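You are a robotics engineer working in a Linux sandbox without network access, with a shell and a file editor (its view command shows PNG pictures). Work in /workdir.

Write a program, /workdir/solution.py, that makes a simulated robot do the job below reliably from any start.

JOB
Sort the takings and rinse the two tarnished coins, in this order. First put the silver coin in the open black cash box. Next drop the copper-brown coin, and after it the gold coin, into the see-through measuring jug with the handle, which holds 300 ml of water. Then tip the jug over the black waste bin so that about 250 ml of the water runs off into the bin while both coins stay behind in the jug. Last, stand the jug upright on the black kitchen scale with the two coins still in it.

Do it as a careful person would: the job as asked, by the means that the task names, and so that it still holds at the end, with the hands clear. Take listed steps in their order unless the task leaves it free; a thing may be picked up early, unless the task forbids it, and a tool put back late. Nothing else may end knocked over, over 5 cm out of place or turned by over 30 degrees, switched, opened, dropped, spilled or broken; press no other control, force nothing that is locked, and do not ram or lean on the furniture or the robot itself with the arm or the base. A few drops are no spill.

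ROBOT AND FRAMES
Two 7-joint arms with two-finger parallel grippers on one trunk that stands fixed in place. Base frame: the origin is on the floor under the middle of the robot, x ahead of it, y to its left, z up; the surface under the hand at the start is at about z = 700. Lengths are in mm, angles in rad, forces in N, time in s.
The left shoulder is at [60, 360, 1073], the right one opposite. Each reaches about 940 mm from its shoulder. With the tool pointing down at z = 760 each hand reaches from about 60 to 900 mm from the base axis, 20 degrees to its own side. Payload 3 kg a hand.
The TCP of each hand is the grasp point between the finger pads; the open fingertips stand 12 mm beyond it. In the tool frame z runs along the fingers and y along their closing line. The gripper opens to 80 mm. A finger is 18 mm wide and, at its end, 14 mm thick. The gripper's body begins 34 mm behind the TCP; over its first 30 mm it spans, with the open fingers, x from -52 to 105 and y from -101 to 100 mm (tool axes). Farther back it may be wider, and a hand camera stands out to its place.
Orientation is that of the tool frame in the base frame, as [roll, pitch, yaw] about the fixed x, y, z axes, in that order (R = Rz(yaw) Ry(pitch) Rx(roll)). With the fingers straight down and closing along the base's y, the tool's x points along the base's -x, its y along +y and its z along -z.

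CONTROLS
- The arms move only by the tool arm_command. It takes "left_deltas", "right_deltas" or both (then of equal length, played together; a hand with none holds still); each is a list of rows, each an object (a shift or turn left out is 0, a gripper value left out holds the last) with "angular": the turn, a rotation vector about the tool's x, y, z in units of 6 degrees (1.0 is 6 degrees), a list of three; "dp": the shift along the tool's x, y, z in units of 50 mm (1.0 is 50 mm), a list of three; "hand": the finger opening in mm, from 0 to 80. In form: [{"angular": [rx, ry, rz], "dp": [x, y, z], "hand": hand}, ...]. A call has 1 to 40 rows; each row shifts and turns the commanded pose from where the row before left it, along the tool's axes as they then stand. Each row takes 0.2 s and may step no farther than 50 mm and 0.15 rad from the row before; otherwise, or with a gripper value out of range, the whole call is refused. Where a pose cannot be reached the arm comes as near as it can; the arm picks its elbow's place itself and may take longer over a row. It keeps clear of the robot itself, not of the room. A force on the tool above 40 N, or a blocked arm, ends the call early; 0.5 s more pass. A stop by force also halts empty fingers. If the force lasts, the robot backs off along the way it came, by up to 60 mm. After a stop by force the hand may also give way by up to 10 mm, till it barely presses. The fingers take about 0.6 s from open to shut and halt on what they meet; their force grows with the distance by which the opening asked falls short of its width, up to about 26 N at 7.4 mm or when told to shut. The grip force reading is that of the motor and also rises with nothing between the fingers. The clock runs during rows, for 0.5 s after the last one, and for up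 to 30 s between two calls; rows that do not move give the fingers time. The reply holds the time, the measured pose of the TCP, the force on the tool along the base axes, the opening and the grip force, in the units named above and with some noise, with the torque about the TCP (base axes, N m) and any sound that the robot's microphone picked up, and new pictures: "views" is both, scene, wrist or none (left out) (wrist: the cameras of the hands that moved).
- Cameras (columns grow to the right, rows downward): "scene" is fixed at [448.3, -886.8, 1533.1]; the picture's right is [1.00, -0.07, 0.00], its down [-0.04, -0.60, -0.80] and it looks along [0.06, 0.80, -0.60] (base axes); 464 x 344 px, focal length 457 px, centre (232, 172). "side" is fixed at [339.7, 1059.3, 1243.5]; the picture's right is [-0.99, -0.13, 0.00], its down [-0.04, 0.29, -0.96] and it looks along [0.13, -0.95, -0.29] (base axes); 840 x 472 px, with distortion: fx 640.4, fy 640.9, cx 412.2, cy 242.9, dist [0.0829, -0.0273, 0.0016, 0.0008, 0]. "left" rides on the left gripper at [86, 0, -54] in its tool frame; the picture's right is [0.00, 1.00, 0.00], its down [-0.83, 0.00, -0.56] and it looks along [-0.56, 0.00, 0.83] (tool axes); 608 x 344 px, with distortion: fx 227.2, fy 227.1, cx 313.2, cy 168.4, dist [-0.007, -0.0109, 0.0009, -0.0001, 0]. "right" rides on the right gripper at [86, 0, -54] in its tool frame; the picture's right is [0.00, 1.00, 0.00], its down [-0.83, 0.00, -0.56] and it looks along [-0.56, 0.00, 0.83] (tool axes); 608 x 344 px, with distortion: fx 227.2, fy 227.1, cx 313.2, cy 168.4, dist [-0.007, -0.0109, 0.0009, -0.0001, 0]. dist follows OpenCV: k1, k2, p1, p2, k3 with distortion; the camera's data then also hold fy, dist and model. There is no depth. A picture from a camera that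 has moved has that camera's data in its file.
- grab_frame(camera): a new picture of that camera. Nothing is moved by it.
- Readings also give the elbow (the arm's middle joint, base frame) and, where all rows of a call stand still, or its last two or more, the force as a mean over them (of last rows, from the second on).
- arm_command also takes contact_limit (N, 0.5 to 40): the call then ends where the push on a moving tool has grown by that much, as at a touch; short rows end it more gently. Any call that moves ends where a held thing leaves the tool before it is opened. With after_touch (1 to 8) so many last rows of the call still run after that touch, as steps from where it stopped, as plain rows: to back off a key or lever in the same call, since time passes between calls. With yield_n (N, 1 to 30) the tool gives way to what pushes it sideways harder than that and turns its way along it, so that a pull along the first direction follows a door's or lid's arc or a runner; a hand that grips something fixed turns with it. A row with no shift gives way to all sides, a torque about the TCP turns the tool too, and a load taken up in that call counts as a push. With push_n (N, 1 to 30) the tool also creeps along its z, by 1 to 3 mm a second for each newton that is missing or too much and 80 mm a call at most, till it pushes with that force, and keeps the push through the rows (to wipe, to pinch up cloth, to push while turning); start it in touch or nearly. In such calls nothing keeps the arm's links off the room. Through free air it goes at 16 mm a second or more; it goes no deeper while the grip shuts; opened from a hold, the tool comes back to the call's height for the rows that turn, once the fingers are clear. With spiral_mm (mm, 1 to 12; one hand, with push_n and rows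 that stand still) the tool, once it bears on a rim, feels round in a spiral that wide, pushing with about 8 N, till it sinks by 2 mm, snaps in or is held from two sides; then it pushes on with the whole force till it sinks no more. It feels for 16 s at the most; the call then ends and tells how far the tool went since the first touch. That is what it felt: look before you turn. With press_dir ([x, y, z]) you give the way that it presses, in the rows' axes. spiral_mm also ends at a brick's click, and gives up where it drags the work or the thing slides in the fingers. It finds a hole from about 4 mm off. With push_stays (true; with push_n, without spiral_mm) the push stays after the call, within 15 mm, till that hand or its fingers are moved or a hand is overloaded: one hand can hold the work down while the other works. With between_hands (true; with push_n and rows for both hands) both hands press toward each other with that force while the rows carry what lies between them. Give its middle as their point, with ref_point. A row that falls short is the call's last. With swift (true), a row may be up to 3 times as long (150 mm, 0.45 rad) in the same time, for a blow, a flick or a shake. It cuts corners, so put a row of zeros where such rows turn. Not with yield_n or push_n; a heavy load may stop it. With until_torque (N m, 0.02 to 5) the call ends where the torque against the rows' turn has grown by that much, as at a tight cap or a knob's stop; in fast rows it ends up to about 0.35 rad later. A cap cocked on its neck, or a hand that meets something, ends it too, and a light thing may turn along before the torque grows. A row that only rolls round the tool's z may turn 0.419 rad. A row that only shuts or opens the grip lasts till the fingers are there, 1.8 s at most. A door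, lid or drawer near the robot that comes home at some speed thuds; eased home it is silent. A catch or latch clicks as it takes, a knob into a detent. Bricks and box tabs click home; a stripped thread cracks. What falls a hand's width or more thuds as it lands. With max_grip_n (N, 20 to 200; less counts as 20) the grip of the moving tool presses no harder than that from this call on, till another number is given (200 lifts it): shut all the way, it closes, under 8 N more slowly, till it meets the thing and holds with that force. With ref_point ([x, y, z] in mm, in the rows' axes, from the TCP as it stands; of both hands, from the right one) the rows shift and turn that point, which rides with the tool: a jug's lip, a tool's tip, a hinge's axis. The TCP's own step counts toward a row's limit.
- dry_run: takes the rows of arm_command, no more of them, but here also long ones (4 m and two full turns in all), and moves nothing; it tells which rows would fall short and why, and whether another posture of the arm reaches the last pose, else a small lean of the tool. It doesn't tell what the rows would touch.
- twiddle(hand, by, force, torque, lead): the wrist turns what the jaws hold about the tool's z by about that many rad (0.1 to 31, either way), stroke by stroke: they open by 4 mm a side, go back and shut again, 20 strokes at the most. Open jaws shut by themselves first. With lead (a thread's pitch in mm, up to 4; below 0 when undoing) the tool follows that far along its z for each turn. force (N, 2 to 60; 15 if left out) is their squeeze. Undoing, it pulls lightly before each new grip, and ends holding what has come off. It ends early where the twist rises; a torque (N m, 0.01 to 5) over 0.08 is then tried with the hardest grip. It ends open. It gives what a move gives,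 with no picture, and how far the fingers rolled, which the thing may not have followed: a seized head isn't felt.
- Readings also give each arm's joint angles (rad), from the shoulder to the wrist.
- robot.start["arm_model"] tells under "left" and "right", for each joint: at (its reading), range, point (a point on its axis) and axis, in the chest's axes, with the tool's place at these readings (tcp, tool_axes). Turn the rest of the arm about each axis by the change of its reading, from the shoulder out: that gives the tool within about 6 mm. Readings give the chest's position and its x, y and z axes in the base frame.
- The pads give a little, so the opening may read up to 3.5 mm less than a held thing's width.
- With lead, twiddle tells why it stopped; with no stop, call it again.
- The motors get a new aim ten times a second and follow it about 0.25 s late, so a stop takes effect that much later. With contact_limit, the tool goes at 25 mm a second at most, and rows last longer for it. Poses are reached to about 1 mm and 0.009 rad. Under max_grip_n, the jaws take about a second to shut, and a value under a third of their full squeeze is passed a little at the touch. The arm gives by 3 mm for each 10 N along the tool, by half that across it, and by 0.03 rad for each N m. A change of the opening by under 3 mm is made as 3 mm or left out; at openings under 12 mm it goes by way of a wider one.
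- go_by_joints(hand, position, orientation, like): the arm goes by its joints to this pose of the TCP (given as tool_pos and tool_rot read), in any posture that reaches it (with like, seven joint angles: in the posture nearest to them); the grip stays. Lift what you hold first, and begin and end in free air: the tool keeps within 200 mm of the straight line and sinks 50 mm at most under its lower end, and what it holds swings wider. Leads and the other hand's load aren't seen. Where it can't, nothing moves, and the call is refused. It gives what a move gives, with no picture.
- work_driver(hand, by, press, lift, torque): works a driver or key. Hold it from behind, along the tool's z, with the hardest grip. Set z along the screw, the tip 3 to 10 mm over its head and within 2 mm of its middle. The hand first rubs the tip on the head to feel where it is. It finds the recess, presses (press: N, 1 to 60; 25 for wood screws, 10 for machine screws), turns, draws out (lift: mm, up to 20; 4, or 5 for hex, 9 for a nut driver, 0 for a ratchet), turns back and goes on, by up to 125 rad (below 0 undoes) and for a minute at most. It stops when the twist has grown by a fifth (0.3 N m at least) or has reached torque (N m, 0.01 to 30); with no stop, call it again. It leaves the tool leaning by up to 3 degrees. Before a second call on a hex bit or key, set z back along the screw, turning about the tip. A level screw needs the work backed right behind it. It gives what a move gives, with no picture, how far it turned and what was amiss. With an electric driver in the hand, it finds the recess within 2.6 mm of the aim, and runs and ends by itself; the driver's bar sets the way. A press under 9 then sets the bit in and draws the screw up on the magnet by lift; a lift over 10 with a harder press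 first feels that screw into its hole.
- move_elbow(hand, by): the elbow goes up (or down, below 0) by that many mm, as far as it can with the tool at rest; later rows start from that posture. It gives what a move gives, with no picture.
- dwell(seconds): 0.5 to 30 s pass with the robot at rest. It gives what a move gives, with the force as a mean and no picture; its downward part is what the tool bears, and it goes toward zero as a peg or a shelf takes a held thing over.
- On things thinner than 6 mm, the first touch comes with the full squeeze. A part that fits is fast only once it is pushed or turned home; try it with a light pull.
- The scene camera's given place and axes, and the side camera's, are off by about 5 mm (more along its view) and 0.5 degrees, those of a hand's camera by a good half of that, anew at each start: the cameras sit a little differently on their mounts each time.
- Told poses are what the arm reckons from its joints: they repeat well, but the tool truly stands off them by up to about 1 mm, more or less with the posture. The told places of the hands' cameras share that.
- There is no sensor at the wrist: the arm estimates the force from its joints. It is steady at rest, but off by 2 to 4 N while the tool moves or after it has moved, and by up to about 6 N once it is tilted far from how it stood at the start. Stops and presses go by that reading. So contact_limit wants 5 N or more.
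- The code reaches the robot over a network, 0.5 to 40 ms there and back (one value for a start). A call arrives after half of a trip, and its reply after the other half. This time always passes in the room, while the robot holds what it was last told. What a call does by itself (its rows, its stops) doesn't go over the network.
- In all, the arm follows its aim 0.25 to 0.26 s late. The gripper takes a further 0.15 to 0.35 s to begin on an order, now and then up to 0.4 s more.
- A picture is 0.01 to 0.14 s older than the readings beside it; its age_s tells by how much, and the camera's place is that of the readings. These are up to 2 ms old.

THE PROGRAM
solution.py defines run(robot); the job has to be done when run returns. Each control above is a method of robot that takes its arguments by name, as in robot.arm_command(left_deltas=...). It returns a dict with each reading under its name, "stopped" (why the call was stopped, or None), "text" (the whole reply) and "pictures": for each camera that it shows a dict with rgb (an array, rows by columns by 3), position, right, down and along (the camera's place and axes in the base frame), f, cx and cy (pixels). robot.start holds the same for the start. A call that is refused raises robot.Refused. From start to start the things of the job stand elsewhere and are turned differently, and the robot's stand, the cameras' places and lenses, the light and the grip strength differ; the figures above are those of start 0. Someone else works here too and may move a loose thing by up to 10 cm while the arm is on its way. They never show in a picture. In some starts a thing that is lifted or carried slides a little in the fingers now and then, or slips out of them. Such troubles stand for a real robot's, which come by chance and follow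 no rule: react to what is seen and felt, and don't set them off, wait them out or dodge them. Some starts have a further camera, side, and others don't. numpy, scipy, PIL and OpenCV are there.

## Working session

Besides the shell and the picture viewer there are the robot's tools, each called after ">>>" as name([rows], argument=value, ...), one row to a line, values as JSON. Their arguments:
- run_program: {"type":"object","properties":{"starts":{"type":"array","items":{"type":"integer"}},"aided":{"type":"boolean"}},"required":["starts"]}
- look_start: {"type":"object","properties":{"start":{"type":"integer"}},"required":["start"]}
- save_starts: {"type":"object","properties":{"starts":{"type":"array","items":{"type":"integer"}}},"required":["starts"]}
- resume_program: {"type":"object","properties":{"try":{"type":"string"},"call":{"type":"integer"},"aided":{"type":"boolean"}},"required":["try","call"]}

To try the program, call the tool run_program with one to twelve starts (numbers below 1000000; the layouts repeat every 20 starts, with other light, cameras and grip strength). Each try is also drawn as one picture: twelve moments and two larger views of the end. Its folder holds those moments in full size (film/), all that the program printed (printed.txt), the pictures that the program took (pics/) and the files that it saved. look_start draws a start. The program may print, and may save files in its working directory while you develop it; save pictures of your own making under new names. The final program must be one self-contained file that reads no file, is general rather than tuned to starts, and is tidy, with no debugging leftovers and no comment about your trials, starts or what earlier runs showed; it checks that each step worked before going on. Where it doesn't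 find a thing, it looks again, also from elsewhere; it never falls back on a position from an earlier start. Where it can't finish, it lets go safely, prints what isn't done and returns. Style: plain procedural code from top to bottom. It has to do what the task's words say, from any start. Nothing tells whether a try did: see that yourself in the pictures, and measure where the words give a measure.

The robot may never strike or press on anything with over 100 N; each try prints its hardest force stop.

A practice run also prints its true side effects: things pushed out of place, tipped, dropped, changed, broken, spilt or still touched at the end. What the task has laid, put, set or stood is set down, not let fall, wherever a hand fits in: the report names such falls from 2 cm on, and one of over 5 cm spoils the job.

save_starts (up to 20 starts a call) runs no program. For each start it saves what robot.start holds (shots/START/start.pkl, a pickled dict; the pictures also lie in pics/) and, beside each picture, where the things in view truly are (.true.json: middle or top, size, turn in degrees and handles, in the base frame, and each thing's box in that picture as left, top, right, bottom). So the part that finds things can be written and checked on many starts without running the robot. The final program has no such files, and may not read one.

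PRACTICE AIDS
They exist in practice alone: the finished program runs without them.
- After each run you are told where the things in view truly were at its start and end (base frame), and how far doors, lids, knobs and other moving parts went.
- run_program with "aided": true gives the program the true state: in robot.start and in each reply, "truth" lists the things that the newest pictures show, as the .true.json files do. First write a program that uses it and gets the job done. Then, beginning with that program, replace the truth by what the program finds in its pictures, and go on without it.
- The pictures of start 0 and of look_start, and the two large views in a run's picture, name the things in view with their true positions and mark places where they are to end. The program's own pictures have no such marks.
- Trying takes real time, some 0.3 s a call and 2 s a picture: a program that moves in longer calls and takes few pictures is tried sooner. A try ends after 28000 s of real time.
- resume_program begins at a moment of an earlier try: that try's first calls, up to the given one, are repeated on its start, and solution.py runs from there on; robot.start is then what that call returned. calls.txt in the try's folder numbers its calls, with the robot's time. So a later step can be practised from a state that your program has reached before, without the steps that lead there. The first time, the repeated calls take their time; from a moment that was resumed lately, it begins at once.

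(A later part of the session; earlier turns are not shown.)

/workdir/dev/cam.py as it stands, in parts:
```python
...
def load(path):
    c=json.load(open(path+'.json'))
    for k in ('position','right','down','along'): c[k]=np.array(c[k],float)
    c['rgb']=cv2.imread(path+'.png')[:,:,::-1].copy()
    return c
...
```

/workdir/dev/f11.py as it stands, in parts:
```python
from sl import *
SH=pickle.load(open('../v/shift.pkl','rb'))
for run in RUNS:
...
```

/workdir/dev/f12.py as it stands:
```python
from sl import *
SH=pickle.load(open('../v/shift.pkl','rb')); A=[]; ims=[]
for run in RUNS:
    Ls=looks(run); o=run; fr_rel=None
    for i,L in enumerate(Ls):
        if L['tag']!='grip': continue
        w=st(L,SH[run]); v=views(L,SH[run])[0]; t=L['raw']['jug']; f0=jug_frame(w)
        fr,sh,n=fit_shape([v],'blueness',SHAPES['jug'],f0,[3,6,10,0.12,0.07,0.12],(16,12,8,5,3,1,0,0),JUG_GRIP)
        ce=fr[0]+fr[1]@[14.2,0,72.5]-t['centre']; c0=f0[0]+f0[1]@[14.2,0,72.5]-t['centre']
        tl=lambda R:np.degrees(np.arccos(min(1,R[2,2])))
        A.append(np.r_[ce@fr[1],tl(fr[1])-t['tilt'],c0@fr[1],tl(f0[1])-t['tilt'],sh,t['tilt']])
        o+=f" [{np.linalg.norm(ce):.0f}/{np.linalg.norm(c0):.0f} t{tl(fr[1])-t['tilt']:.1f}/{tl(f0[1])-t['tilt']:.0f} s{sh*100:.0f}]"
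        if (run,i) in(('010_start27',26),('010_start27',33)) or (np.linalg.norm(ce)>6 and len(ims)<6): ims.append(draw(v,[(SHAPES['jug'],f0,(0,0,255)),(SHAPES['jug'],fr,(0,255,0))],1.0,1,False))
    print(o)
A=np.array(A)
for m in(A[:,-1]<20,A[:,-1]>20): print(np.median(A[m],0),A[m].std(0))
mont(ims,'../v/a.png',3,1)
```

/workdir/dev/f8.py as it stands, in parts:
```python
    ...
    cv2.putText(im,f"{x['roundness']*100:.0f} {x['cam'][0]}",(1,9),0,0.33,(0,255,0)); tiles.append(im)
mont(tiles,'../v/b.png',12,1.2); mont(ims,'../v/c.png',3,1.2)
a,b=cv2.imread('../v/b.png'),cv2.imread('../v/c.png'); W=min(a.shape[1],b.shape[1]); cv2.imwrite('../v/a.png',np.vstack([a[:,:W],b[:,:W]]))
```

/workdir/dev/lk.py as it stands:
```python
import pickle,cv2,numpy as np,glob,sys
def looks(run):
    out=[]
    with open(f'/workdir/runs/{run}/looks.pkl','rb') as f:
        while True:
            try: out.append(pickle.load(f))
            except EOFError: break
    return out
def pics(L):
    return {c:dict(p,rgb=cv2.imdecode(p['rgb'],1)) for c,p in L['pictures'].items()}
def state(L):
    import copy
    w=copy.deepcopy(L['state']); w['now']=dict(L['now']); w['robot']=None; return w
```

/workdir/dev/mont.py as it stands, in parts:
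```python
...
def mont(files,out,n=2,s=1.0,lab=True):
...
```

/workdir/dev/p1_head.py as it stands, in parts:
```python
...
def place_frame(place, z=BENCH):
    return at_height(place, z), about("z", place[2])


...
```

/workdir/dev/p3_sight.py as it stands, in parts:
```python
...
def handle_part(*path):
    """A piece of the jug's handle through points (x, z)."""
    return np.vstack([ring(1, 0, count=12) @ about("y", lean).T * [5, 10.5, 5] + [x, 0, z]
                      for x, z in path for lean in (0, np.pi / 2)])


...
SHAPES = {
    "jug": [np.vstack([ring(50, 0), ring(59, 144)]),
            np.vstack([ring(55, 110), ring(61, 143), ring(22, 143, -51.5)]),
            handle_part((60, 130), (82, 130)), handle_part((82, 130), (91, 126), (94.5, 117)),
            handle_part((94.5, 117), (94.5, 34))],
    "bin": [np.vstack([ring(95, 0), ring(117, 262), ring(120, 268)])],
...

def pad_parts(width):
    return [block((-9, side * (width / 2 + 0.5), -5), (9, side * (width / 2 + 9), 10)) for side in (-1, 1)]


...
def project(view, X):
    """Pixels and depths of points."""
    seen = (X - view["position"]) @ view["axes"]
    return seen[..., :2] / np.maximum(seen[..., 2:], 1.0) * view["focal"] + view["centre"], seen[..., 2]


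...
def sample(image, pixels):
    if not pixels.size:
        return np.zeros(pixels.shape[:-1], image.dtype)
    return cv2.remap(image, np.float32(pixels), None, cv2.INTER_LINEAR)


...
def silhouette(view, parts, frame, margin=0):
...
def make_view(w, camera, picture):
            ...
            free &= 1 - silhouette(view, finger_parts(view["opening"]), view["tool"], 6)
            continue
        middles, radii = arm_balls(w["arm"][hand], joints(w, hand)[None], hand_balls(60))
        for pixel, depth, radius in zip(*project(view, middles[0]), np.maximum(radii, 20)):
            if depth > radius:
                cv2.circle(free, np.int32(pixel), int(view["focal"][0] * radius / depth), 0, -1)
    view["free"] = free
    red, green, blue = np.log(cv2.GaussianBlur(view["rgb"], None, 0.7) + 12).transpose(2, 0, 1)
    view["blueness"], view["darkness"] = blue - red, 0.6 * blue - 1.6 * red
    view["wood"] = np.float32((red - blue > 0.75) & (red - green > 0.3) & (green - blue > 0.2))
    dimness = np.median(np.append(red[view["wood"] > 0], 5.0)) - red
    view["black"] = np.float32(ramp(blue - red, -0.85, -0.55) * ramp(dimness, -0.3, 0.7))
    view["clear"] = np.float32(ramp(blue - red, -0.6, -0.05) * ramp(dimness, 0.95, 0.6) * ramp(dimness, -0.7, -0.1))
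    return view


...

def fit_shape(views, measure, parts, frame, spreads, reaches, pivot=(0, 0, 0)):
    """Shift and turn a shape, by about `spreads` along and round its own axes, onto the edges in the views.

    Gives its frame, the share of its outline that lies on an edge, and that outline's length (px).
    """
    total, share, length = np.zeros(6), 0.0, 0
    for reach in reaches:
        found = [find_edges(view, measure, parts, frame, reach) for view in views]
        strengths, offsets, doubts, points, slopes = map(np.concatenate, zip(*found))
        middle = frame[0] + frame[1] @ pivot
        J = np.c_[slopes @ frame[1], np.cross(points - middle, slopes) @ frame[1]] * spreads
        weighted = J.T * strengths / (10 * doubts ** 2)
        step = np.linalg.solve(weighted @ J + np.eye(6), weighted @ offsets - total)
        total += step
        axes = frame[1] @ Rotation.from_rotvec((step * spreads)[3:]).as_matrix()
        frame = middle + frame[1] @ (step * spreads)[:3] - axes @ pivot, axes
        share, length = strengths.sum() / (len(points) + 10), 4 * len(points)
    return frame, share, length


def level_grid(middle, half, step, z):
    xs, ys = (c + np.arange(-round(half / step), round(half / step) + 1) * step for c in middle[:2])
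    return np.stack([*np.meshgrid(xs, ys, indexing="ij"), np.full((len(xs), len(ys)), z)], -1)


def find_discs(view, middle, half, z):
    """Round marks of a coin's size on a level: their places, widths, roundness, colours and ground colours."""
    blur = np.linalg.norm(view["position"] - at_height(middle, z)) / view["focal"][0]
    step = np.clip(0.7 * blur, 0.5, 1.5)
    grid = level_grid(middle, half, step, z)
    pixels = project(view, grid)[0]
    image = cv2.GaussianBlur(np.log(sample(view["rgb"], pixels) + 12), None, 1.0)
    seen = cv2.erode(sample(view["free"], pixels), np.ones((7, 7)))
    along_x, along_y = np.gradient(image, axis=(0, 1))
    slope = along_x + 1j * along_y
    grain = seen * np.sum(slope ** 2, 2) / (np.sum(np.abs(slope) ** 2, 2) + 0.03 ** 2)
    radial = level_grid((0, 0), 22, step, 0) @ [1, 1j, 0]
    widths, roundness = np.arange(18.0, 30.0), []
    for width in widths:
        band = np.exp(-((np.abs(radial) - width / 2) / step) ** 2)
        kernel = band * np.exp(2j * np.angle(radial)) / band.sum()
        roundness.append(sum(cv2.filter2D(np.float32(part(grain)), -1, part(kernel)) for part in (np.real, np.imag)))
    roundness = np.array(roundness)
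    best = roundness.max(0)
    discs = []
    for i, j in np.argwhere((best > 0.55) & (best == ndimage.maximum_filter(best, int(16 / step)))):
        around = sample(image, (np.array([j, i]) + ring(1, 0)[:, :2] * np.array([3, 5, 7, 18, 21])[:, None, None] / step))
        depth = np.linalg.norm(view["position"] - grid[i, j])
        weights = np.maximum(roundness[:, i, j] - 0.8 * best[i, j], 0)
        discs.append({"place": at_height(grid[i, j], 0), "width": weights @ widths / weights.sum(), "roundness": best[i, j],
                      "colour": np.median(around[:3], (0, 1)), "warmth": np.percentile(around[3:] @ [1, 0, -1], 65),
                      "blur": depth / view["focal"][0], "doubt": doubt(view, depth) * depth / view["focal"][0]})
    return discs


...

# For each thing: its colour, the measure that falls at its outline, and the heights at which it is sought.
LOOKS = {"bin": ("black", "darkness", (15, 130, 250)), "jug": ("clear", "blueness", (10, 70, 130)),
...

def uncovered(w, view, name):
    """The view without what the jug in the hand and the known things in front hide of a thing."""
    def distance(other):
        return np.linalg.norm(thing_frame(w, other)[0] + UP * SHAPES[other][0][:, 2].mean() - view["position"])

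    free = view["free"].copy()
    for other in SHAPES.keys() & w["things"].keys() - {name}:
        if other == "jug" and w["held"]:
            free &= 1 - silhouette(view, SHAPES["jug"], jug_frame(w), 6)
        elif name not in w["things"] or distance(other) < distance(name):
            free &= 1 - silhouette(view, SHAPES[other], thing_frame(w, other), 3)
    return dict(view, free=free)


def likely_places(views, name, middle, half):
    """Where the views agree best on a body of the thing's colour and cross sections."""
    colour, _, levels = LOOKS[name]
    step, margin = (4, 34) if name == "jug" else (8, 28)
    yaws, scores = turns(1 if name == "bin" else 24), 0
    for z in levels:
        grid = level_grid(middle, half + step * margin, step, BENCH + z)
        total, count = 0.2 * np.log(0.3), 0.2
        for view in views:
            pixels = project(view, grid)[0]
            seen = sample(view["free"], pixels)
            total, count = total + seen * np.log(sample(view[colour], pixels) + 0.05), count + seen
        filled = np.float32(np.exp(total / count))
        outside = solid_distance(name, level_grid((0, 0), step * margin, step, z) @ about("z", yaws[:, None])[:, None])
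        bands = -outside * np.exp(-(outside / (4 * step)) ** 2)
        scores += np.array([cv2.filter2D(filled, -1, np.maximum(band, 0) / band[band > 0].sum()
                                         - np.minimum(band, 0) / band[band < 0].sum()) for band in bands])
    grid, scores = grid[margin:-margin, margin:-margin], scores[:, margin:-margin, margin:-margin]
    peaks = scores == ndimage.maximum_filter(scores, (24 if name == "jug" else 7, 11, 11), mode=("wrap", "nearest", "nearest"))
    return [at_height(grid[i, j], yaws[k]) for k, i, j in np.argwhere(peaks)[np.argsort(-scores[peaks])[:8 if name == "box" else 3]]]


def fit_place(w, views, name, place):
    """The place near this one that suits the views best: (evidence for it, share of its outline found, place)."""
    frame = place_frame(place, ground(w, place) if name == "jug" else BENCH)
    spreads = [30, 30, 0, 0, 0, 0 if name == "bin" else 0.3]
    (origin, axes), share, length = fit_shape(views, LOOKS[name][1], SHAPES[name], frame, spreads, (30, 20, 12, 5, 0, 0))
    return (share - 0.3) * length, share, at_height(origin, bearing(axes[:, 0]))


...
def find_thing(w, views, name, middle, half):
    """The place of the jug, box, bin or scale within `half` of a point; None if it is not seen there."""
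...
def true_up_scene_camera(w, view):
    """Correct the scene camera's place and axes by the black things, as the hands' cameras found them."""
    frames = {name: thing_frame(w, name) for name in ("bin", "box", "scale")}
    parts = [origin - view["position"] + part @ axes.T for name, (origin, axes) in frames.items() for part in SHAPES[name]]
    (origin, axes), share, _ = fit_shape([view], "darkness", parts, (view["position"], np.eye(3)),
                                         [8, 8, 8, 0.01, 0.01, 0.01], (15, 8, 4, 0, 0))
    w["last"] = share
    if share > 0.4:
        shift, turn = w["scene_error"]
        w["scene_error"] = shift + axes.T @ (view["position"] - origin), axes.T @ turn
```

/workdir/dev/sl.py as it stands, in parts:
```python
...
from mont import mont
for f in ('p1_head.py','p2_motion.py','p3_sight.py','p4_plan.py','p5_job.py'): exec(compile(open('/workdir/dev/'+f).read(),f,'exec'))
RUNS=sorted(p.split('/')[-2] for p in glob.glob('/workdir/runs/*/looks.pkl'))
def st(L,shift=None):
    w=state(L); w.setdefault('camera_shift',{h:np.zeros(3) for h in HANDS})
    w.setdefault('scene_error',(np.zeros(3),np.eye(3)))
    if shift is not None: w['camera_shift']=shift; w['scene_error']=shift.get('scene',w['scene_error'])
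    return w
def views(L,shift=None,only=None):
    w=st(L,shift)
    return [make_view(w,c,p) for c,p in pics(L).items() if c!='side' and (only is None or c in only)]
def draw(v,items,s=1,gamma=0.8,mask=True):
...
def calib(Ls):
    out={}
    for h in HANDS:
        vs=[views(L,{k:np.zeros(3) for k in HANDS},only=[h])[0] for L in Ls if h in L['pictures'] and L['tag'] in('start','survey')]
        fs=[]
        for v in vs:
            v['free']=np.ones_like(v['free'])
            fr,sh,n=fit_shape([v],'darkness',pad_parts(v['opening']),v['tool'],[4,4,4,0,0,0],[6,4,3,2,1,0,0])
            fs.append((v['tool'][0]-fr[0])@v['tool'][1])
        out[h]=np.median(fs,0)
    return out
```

View /workdir/v/a.png

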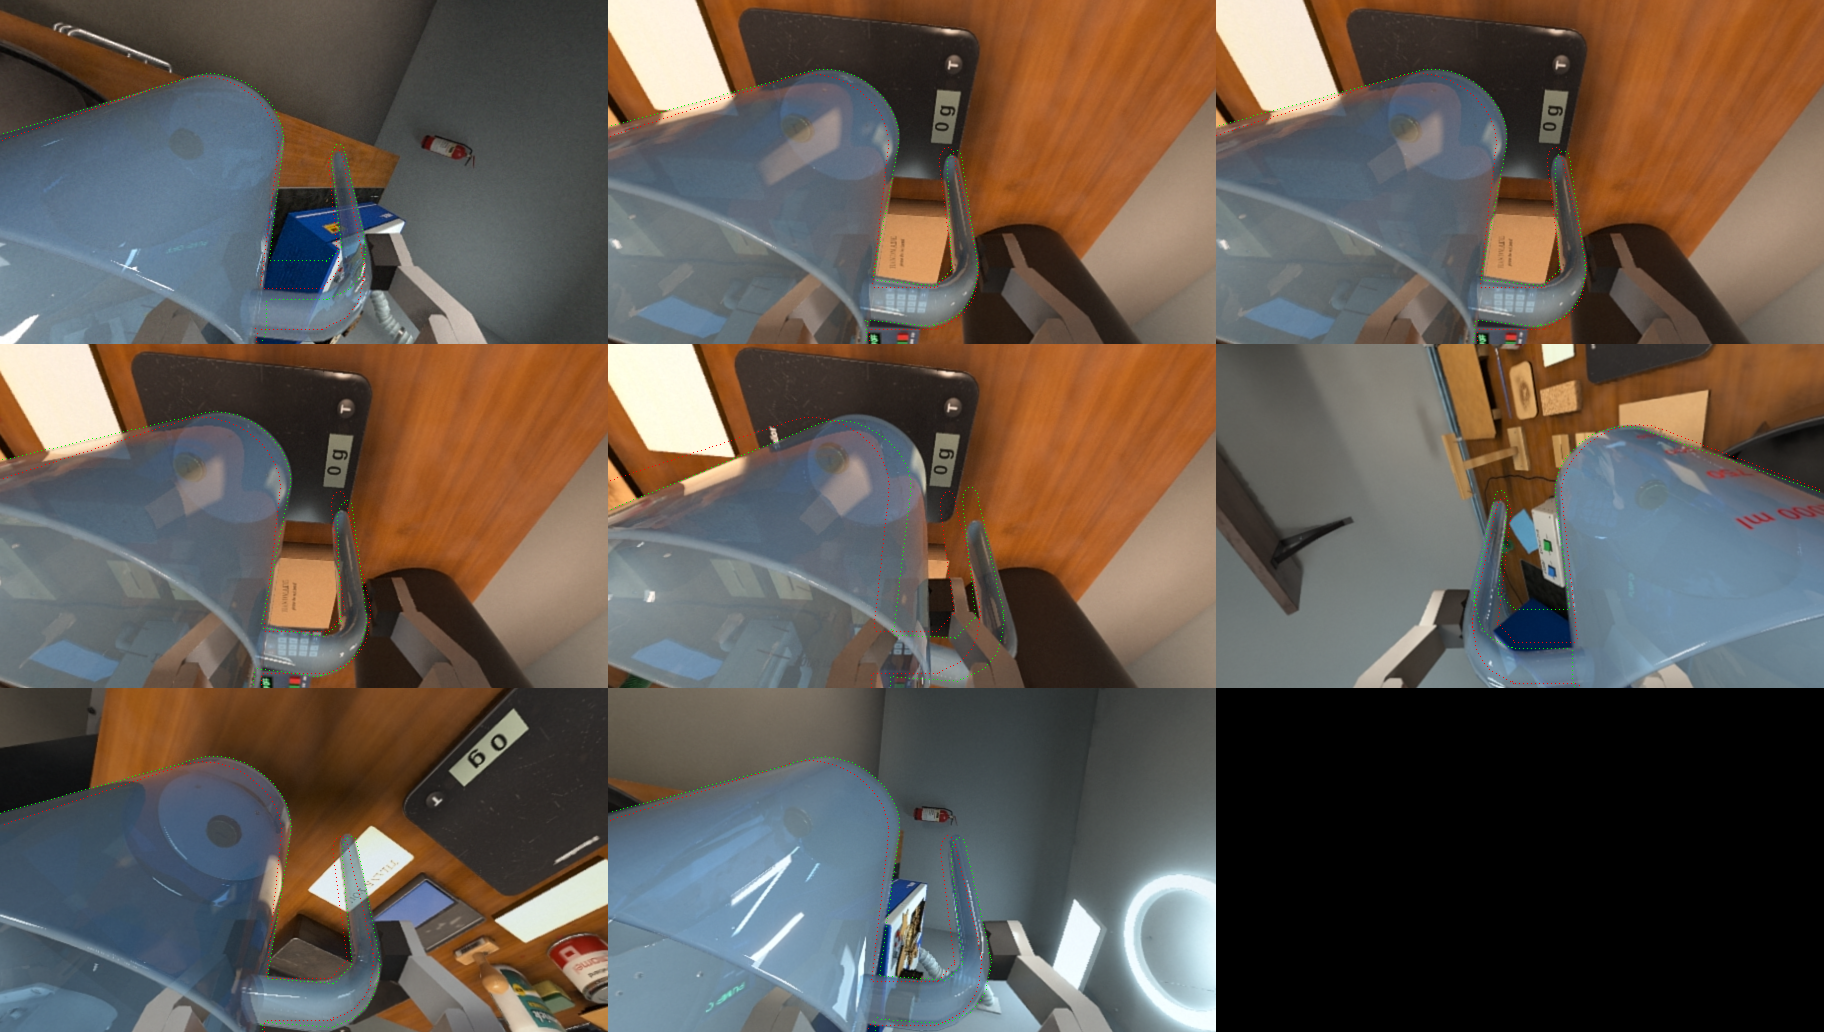

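```bash
cd /workdir/dev; python3 - <<'E'
s=open('p3_sight.py').read()
s=s.replace("def fit_shape(views, measure, parts, frame,","def fit_shape(views, features, frame,")
s=s.replace("for view in views]\n        strengths","for view in views for measure, parts in features]\n        strengths")
s=s.replace('''fit_shape(views, LOOKS[name][1], SHAPES[name], frame,''','''fit_shape(views, FEATURES[name], frame,''')
s=s.replace('''fit_shape([view], "darkness", parts, (view''','''fit_shape([view], [("darkness", parts)], (view''')
s=s.replace('''view["blueness"], view["darkness"] = blue - red, 0.6 * blue - 1.6 * red''','''view["blueness"], view["lightness"], view["darkness"] = blue - red, 1.5 * blue, 0.6 * blue - 1.6 * red''')
s=s.replace('''

def pad_parts''','''# Their outlines: the measure that falls there, and the parts that make the silhouette.
FEATURES = {name: [("darkness", parts)] for name, parts in SHAPES.items()}
FEATURES["jug"] = [("blueness", SHAPES["jug"]), ("lightness", [SHAPES["jug"][1][36:]])]


def pad_parts''')
a=s.index('# For each thing: its colour'); b=s.index('def uncovered')
s=s[:a]+'''# For each thing: its colour and the heights at which it is sought.
LOOKS = {"bin": ("black", (15, 130, 250)), "jug": ("clear", (10, 70, 130)),
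         "scale": ("black", (9,)), "box": ("black", (8, 45, 120, 190))}


'''+s[b:]
s=s.replace("colour, _, levels = LOOKS[name]","colour, levels = LOOKS[name]")
s=s.replace("handle_part((60, 130), (82, 130)), handle_part((82, 130), (91, 126), (94.5, 117)),\n            handle_part((94.5, 117), (94.5, 34))","handle_part((60, 133), (82, 133)), handle_part((82, 133), (91, 129), (94.5, 119)),\n            handle_part((94.5, 119), (94.5, 37))")
open('p3_sight.py','w').write(s)
s=open('sl.py').read()
s=s.replace("'darkness',pad_parts(v['opening']),","[('darkness',pad_parts(v['opening']))],")
open('sl.py','w').write(s)
s=open('f12.py').read()
s=s.replace("'blueness',SHAPES['jug'],f0","FEATURES['jug'],f0").replace("    print(o)\n","    if len(o)>20: print(o)\n")
open('f12.py','w').write(s)
E
python3 f12.py; python3 f10.py | grep -v -e copper -e gold -e silver
```

```text
008_start0 [3/4 t-0.6/-2 s62] [3/4 t-0.7/-2 s55] [3/5 t-0.9/-2 s57] [3/5 t-1.0/-2 s53] [1/5 t-1.0/-2 s46] [2/5 t-0.8/-2 s38] [4/5 t-0.0/-2 s68]
009_start1 [3/5 t-0.3/-2 s57] [3/5 t1.0/-2 s55] [2/4 t-0.7/-2 s49] [3/5 t0.3/-2 s44] [3/4 t-0.9/-2 s40] [2/4 t-1.3/-2 s38] [4/5 t-0.2/-2 s57]
009_start10 [3/6 t0.3/-2 s70] [4/6 t-0.6/-3 s55] [5/7 t-1.5/-3 s58] [5/6 t-1.4/-3 s52] [3/6 t-1.5/-3 s48] [3/6 t-0.9/-3 s38] [5/6 t-0.8/-3 s61]
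009_start3 [4/5 t-0.2/-2 s65] [1/6 t0.0/-2 s58] [2/5 t-1.0/-2 s47] [5/12 t0.5/-4 s42] [4/12 t-0.1/-3 s39] [4/12 t-0.8/-3 s37] [4/13 t-0.4/-4 s55] [4/13 t-0.0/-4 s55] [7/14 t2.3/-4 s35] [21/28 t-1.8/-5 s36]
009_start4 [4/3 t1.2/-1 s66] [4/3 t0.8/-1 s46] [13/3 t-0.6/-2 s42] [3/3 t-0.2/-2 s45] [2/3 t-1.0/-2 s46] [1/4 t0.3/-1 s45] [3/4 t0.4/-2 s57]
010_start22 [4/12 t0.1/-3 s71] [1/12 t0.3/-4 s52] [2/12 t-0.3/-4 s43] [1/12 t-0.4/-4 s48] [1/11 t-1.0/-4 s45] [3/11 t-1.3/-4 s48] [5/18 t-0.3/-4 s65] [2/2 t0.9/-1 s59] [3/1 t0.9/-1 s59]
010_start25 [2/1 t0.4/0 s66] [2/2 t0.9/0 s51] [1/2 t0.0/0 s47] [2/3 t0.9/-0 s38] [3/2 t0.6/0 s38] [1/2 t0.0/-0 s35] [3/2 t0.2/-0 s56]
010_start26 [2/1 t-0.8/-1 s70] [2/11 t-0.4/-4 s57] [2/11 t-0.4/-4 s59] [2/11 t-0.9/-4 s44] [2/11 t-0.5/-4 s47] [2/11 t-0.4/-4 s41] [10/16 t1.1/-3 s37]
010_start27 [3/6 t-0.0/-2 s60] [2/6 t1.2/-3 s55] [3/7 t-0.4/-4 s47] [2/6 t0.1/-4 s41] [3/6 t-0.8/-4 s37] [2/7 t-1.3/-4 s34] [3/6 t-0.6/-3 s50]
010_start29 [3/1 t0.1/0 s71] [4/2 t1.0/-0 s58] [1/1 t-0.1/-0 s52] [1/2 t0.6/0 s50] [1/2 t0.1/0 s47] [1/2 t-0.3/-0 s45] [2/3 t0.5/0 s59]
010_start32 [2/6 t0.5/-2 s68] [3/7 t0.9/-3 s47] [4/6 t1.0/-2 s39] [3/6 t-0.0/-3 s47] [3/7 t-0.9/-3 s44] [3/7 t-0.9/-3 s47] [3/6 t0.2/-3 s56]
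010_start36 [52/54 t7.9/0 s50] [4/2 t0.4/0 s70] [4/2 t-0.3/-1 s61] [4/3 t-1.1/-1 s58] [3/2 t-0.0/-1 s54] [5/3 t-1.8/-1 s44] [5/2 t-2.0/-1 s39] [4/6 t-0.6/-3 s68] [3/1 t-0.1/-1 s66] [3/4 t-0.2/-2 s59]
[-0.43  0.13  2.25  0.12 -2.95  0.08  4.35 -1.75  0.58  2.  ] [2.36 1.98 7.82 1.36 3.44 1.3  8.53 1.33 0.09 1.39]
[ 0.23  0.76  1.3  -0.64 -2.89 -0.21  4.18 -2.37  0.45 69.  ] [ 0.8   1.51  2.58  0.68  0.86  0.58  3.61  1.38  0.06 12.23]
009_start3 30 ('bin', 'held', 1) e12.5 y0 q0.64 ev175
009_start4 12 ('jug', '', 0) e10.6 y1 q0.68 ev256
009_start4 12 ('jug', '', 1) e10.7 y1 q0.68 ev252
009_start4 30 ('bin', 'held', 0) e13.0 y0 q0.74 ev206
009_start4 30 ('bin', 'held', 1) e13.1 y0 q0.74 ev188
010_start22 34 ('bin', 'held', 0) e30.7 y0 q0.59 ev129
010_start22 34 ('bin', 'held', 1) e31.1 y0 q0.58 ev122
010_start27 9 ('box', '', 1) e999.0 y0 q0.43 ev88
010_start27 10 ('box', '', 1) e64.6 y90 q0.56 ev169
010_start32 6 ('jug', '', 1) e1.2 y81 q0.57 ev344
010_start32 10 ('box', '', 1) e21.5 y1 q0.52 ev224
010_start36 6 ('jug', '', 1) e0.5 y21 q0.58 ev181
('bin', 'held', 0) 24 e [ 3.52  9.33 30.74] yaw [0. 0. 0.] q [0.51 0.6  0.73] len [ 89.56 138.07 248.08]
('bin', 'held', 1) 24 e [ 3.53 11.65 31.13] yaw [0. 0. 0.] q [0.52 0.59 0.72] len [ 82.35 128.7  227.89]
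('box', '', 0) 30 e [2.77 5.62 6.49] yaw [0.18 0.77 2.54] q [0.61 0.69 0.78] len [157.53 216.76 420.82]
('box', '', 1) 30 e [  2.76   8.71 999.  ] yaw [ 0.42  4.83 90.4 ] q [0.43 0.5  0.75] len [ 82.96 101.99 357.36]
('jug', '', 0) 142 e [ 1.38  3.09 10.59] yaw [0.84 2.62 4.29] q [0.5  0.64 0.72] len [116.04 374.06 713.81]
('jug', '', 1) 142 e [ 1.37  3.2  10.71] yaw [ 0.8   2.75 80.76] q [0.5  0.64 0.72] len [103.79 344.03 654.42]
('scale', 'held', 0) 13 e [3.27 6.29 7.06] yaw [0.39 1.12 2.11] q [0.49 0.59 0.69] len [ 94.22 124.09 240.71]
('scale', 'held', 1) 13 e [3.56 6.26 7.08] yaw [0.16 1.2  2.16] q [0.48 0.59 0.72] len [ 86.75 118.42 236.33]
[0.03 0.36] [0.06 1.19]
```

```bash
cd /workdir/dev; cat > f13.py <<'E'
from sl import *
SH=pickle.load(open('../v/shift.pkl','rb')); ims=[]
run='010_start22'; L=looks(run)[34]; w=st(L,SH[run]); V=views(L,SH[run]); t=L['truth']['bin']
p=find_thing(w,V,'bin',t,110)
for v in V: ims.append(draw(uncovered(w,v,'bin'),[(SHAPES['bin'],place_frame(t),(0,255,0)),(SHAPES['bin'],place_frame(p),(0,0,255))],1))
mont(ims,'../v/b.png',3,0.9)
tiles=[]
for run in RUNS:
    for i,L in enumerate(looks(run)):
        if L['tag']=='arrived' and L['name']!='silver':
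            v=views(L,SH[run],only=[L['hand']])[0]; j=L['truth']['jug']; c=L['raw'][L['name']]['centre']
            if np.linalg.norm(np.array(c[:2])-j[:2])>60: continue
            im=np.uint8(sample(v['rgb'],project(v,level_grid(j,50,1,707))[0])[:,:,::-1].copy())
            D=sorted(find_discs(v,j,50,707),key=lambda d:-d['roundness'])[:2]
            cv2.putText(im,f"{L['name'][0]} {c[2]:.0f}",(1,9),0,0.33,(0,255,0)); tiles.append(im)
            print(L['name'][0],[(round(float(d['roundness']),2),round(d['width']),np.diff(d['colour']).round(2).tolist(),round(float(d['colour'][0]),1)) for d in D if d['roundness']>0.6],end=' | ' if L['name']=='copper' else '\n')
mont(tiles,'../v/c.png',12,1.35)
a,b=cv2.imread('../v/b.png'),cv2.imread('../v/c.png'); W=min(a.shape[1],b.shape[1]); cv2.imwrite('../v/a.png',np.vstack([a[:,:W],b[:,:W]]))
E
python3 f13.py | sed -E 's/([0-9]\.[0-9]{2})[0-9]+/\1/g'
```

```text
c [(0.95, 26, [-0.15, -0.11], 4.7)] | g [(0.92, 27, [-0.10, -0.20], 4.7)]
c [(0.94, 26, [-0.25, -0.17], 4.8)] | g [(0.89, 27, [-0.20, -0.27], 4.8)]
c [(0.96, 26, [-0.23, -0.15], 4.9)] | g [(0.89, 28, [-0.18, -0.21], 5.0)]
c [(0.94, 25, [-0.23, -0.15], 4.9)] | g [(0.82, 26, [-0.25, -0.40], 5.2)]
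c [(0.95, 26, [-0.20, -0.14], 4.8)] | g [(0.81, 26, [-0.17, -0.34], 5.1)]
c [(0.86, 25, [-0.33, -0.20], 4.8)] | g [(0.75, 23, [-0.23, -0.37], 5.1)]
c [(0.91, 25, [-0.34, -0.25], 5.0)] | g [(0.83, 27, [-0.21, -0.41], 5.2)]
c [(0.96, 26, [-0.18, -0.15], 4.9)] | g [(0.81, 25, [-0.18, -0.15], 4.9), (0.62, 25, [-0.15, -0.25], 5.0)]
c [(0.95, 25, [-0.23, -0.17], 4.8)] | g [(0.9, 26, [-0.15, -0.28], 4.9)]
c [(0.87, 25, [-0.30, -0.23], 5.0)] | g [(0.78, 24, [-0.17, -0.40], 5.2)]
c [(0.95, 26, [-0.15, -0.10], 4.7)] | g [(0.82, 27, [-0.15, -0.36], 5.2)]
c [(0.9, 25, [-0.34, -0.23], 5.0)] | g [(0.82, 26, [-0.23, -0.38], 5.1)]
```

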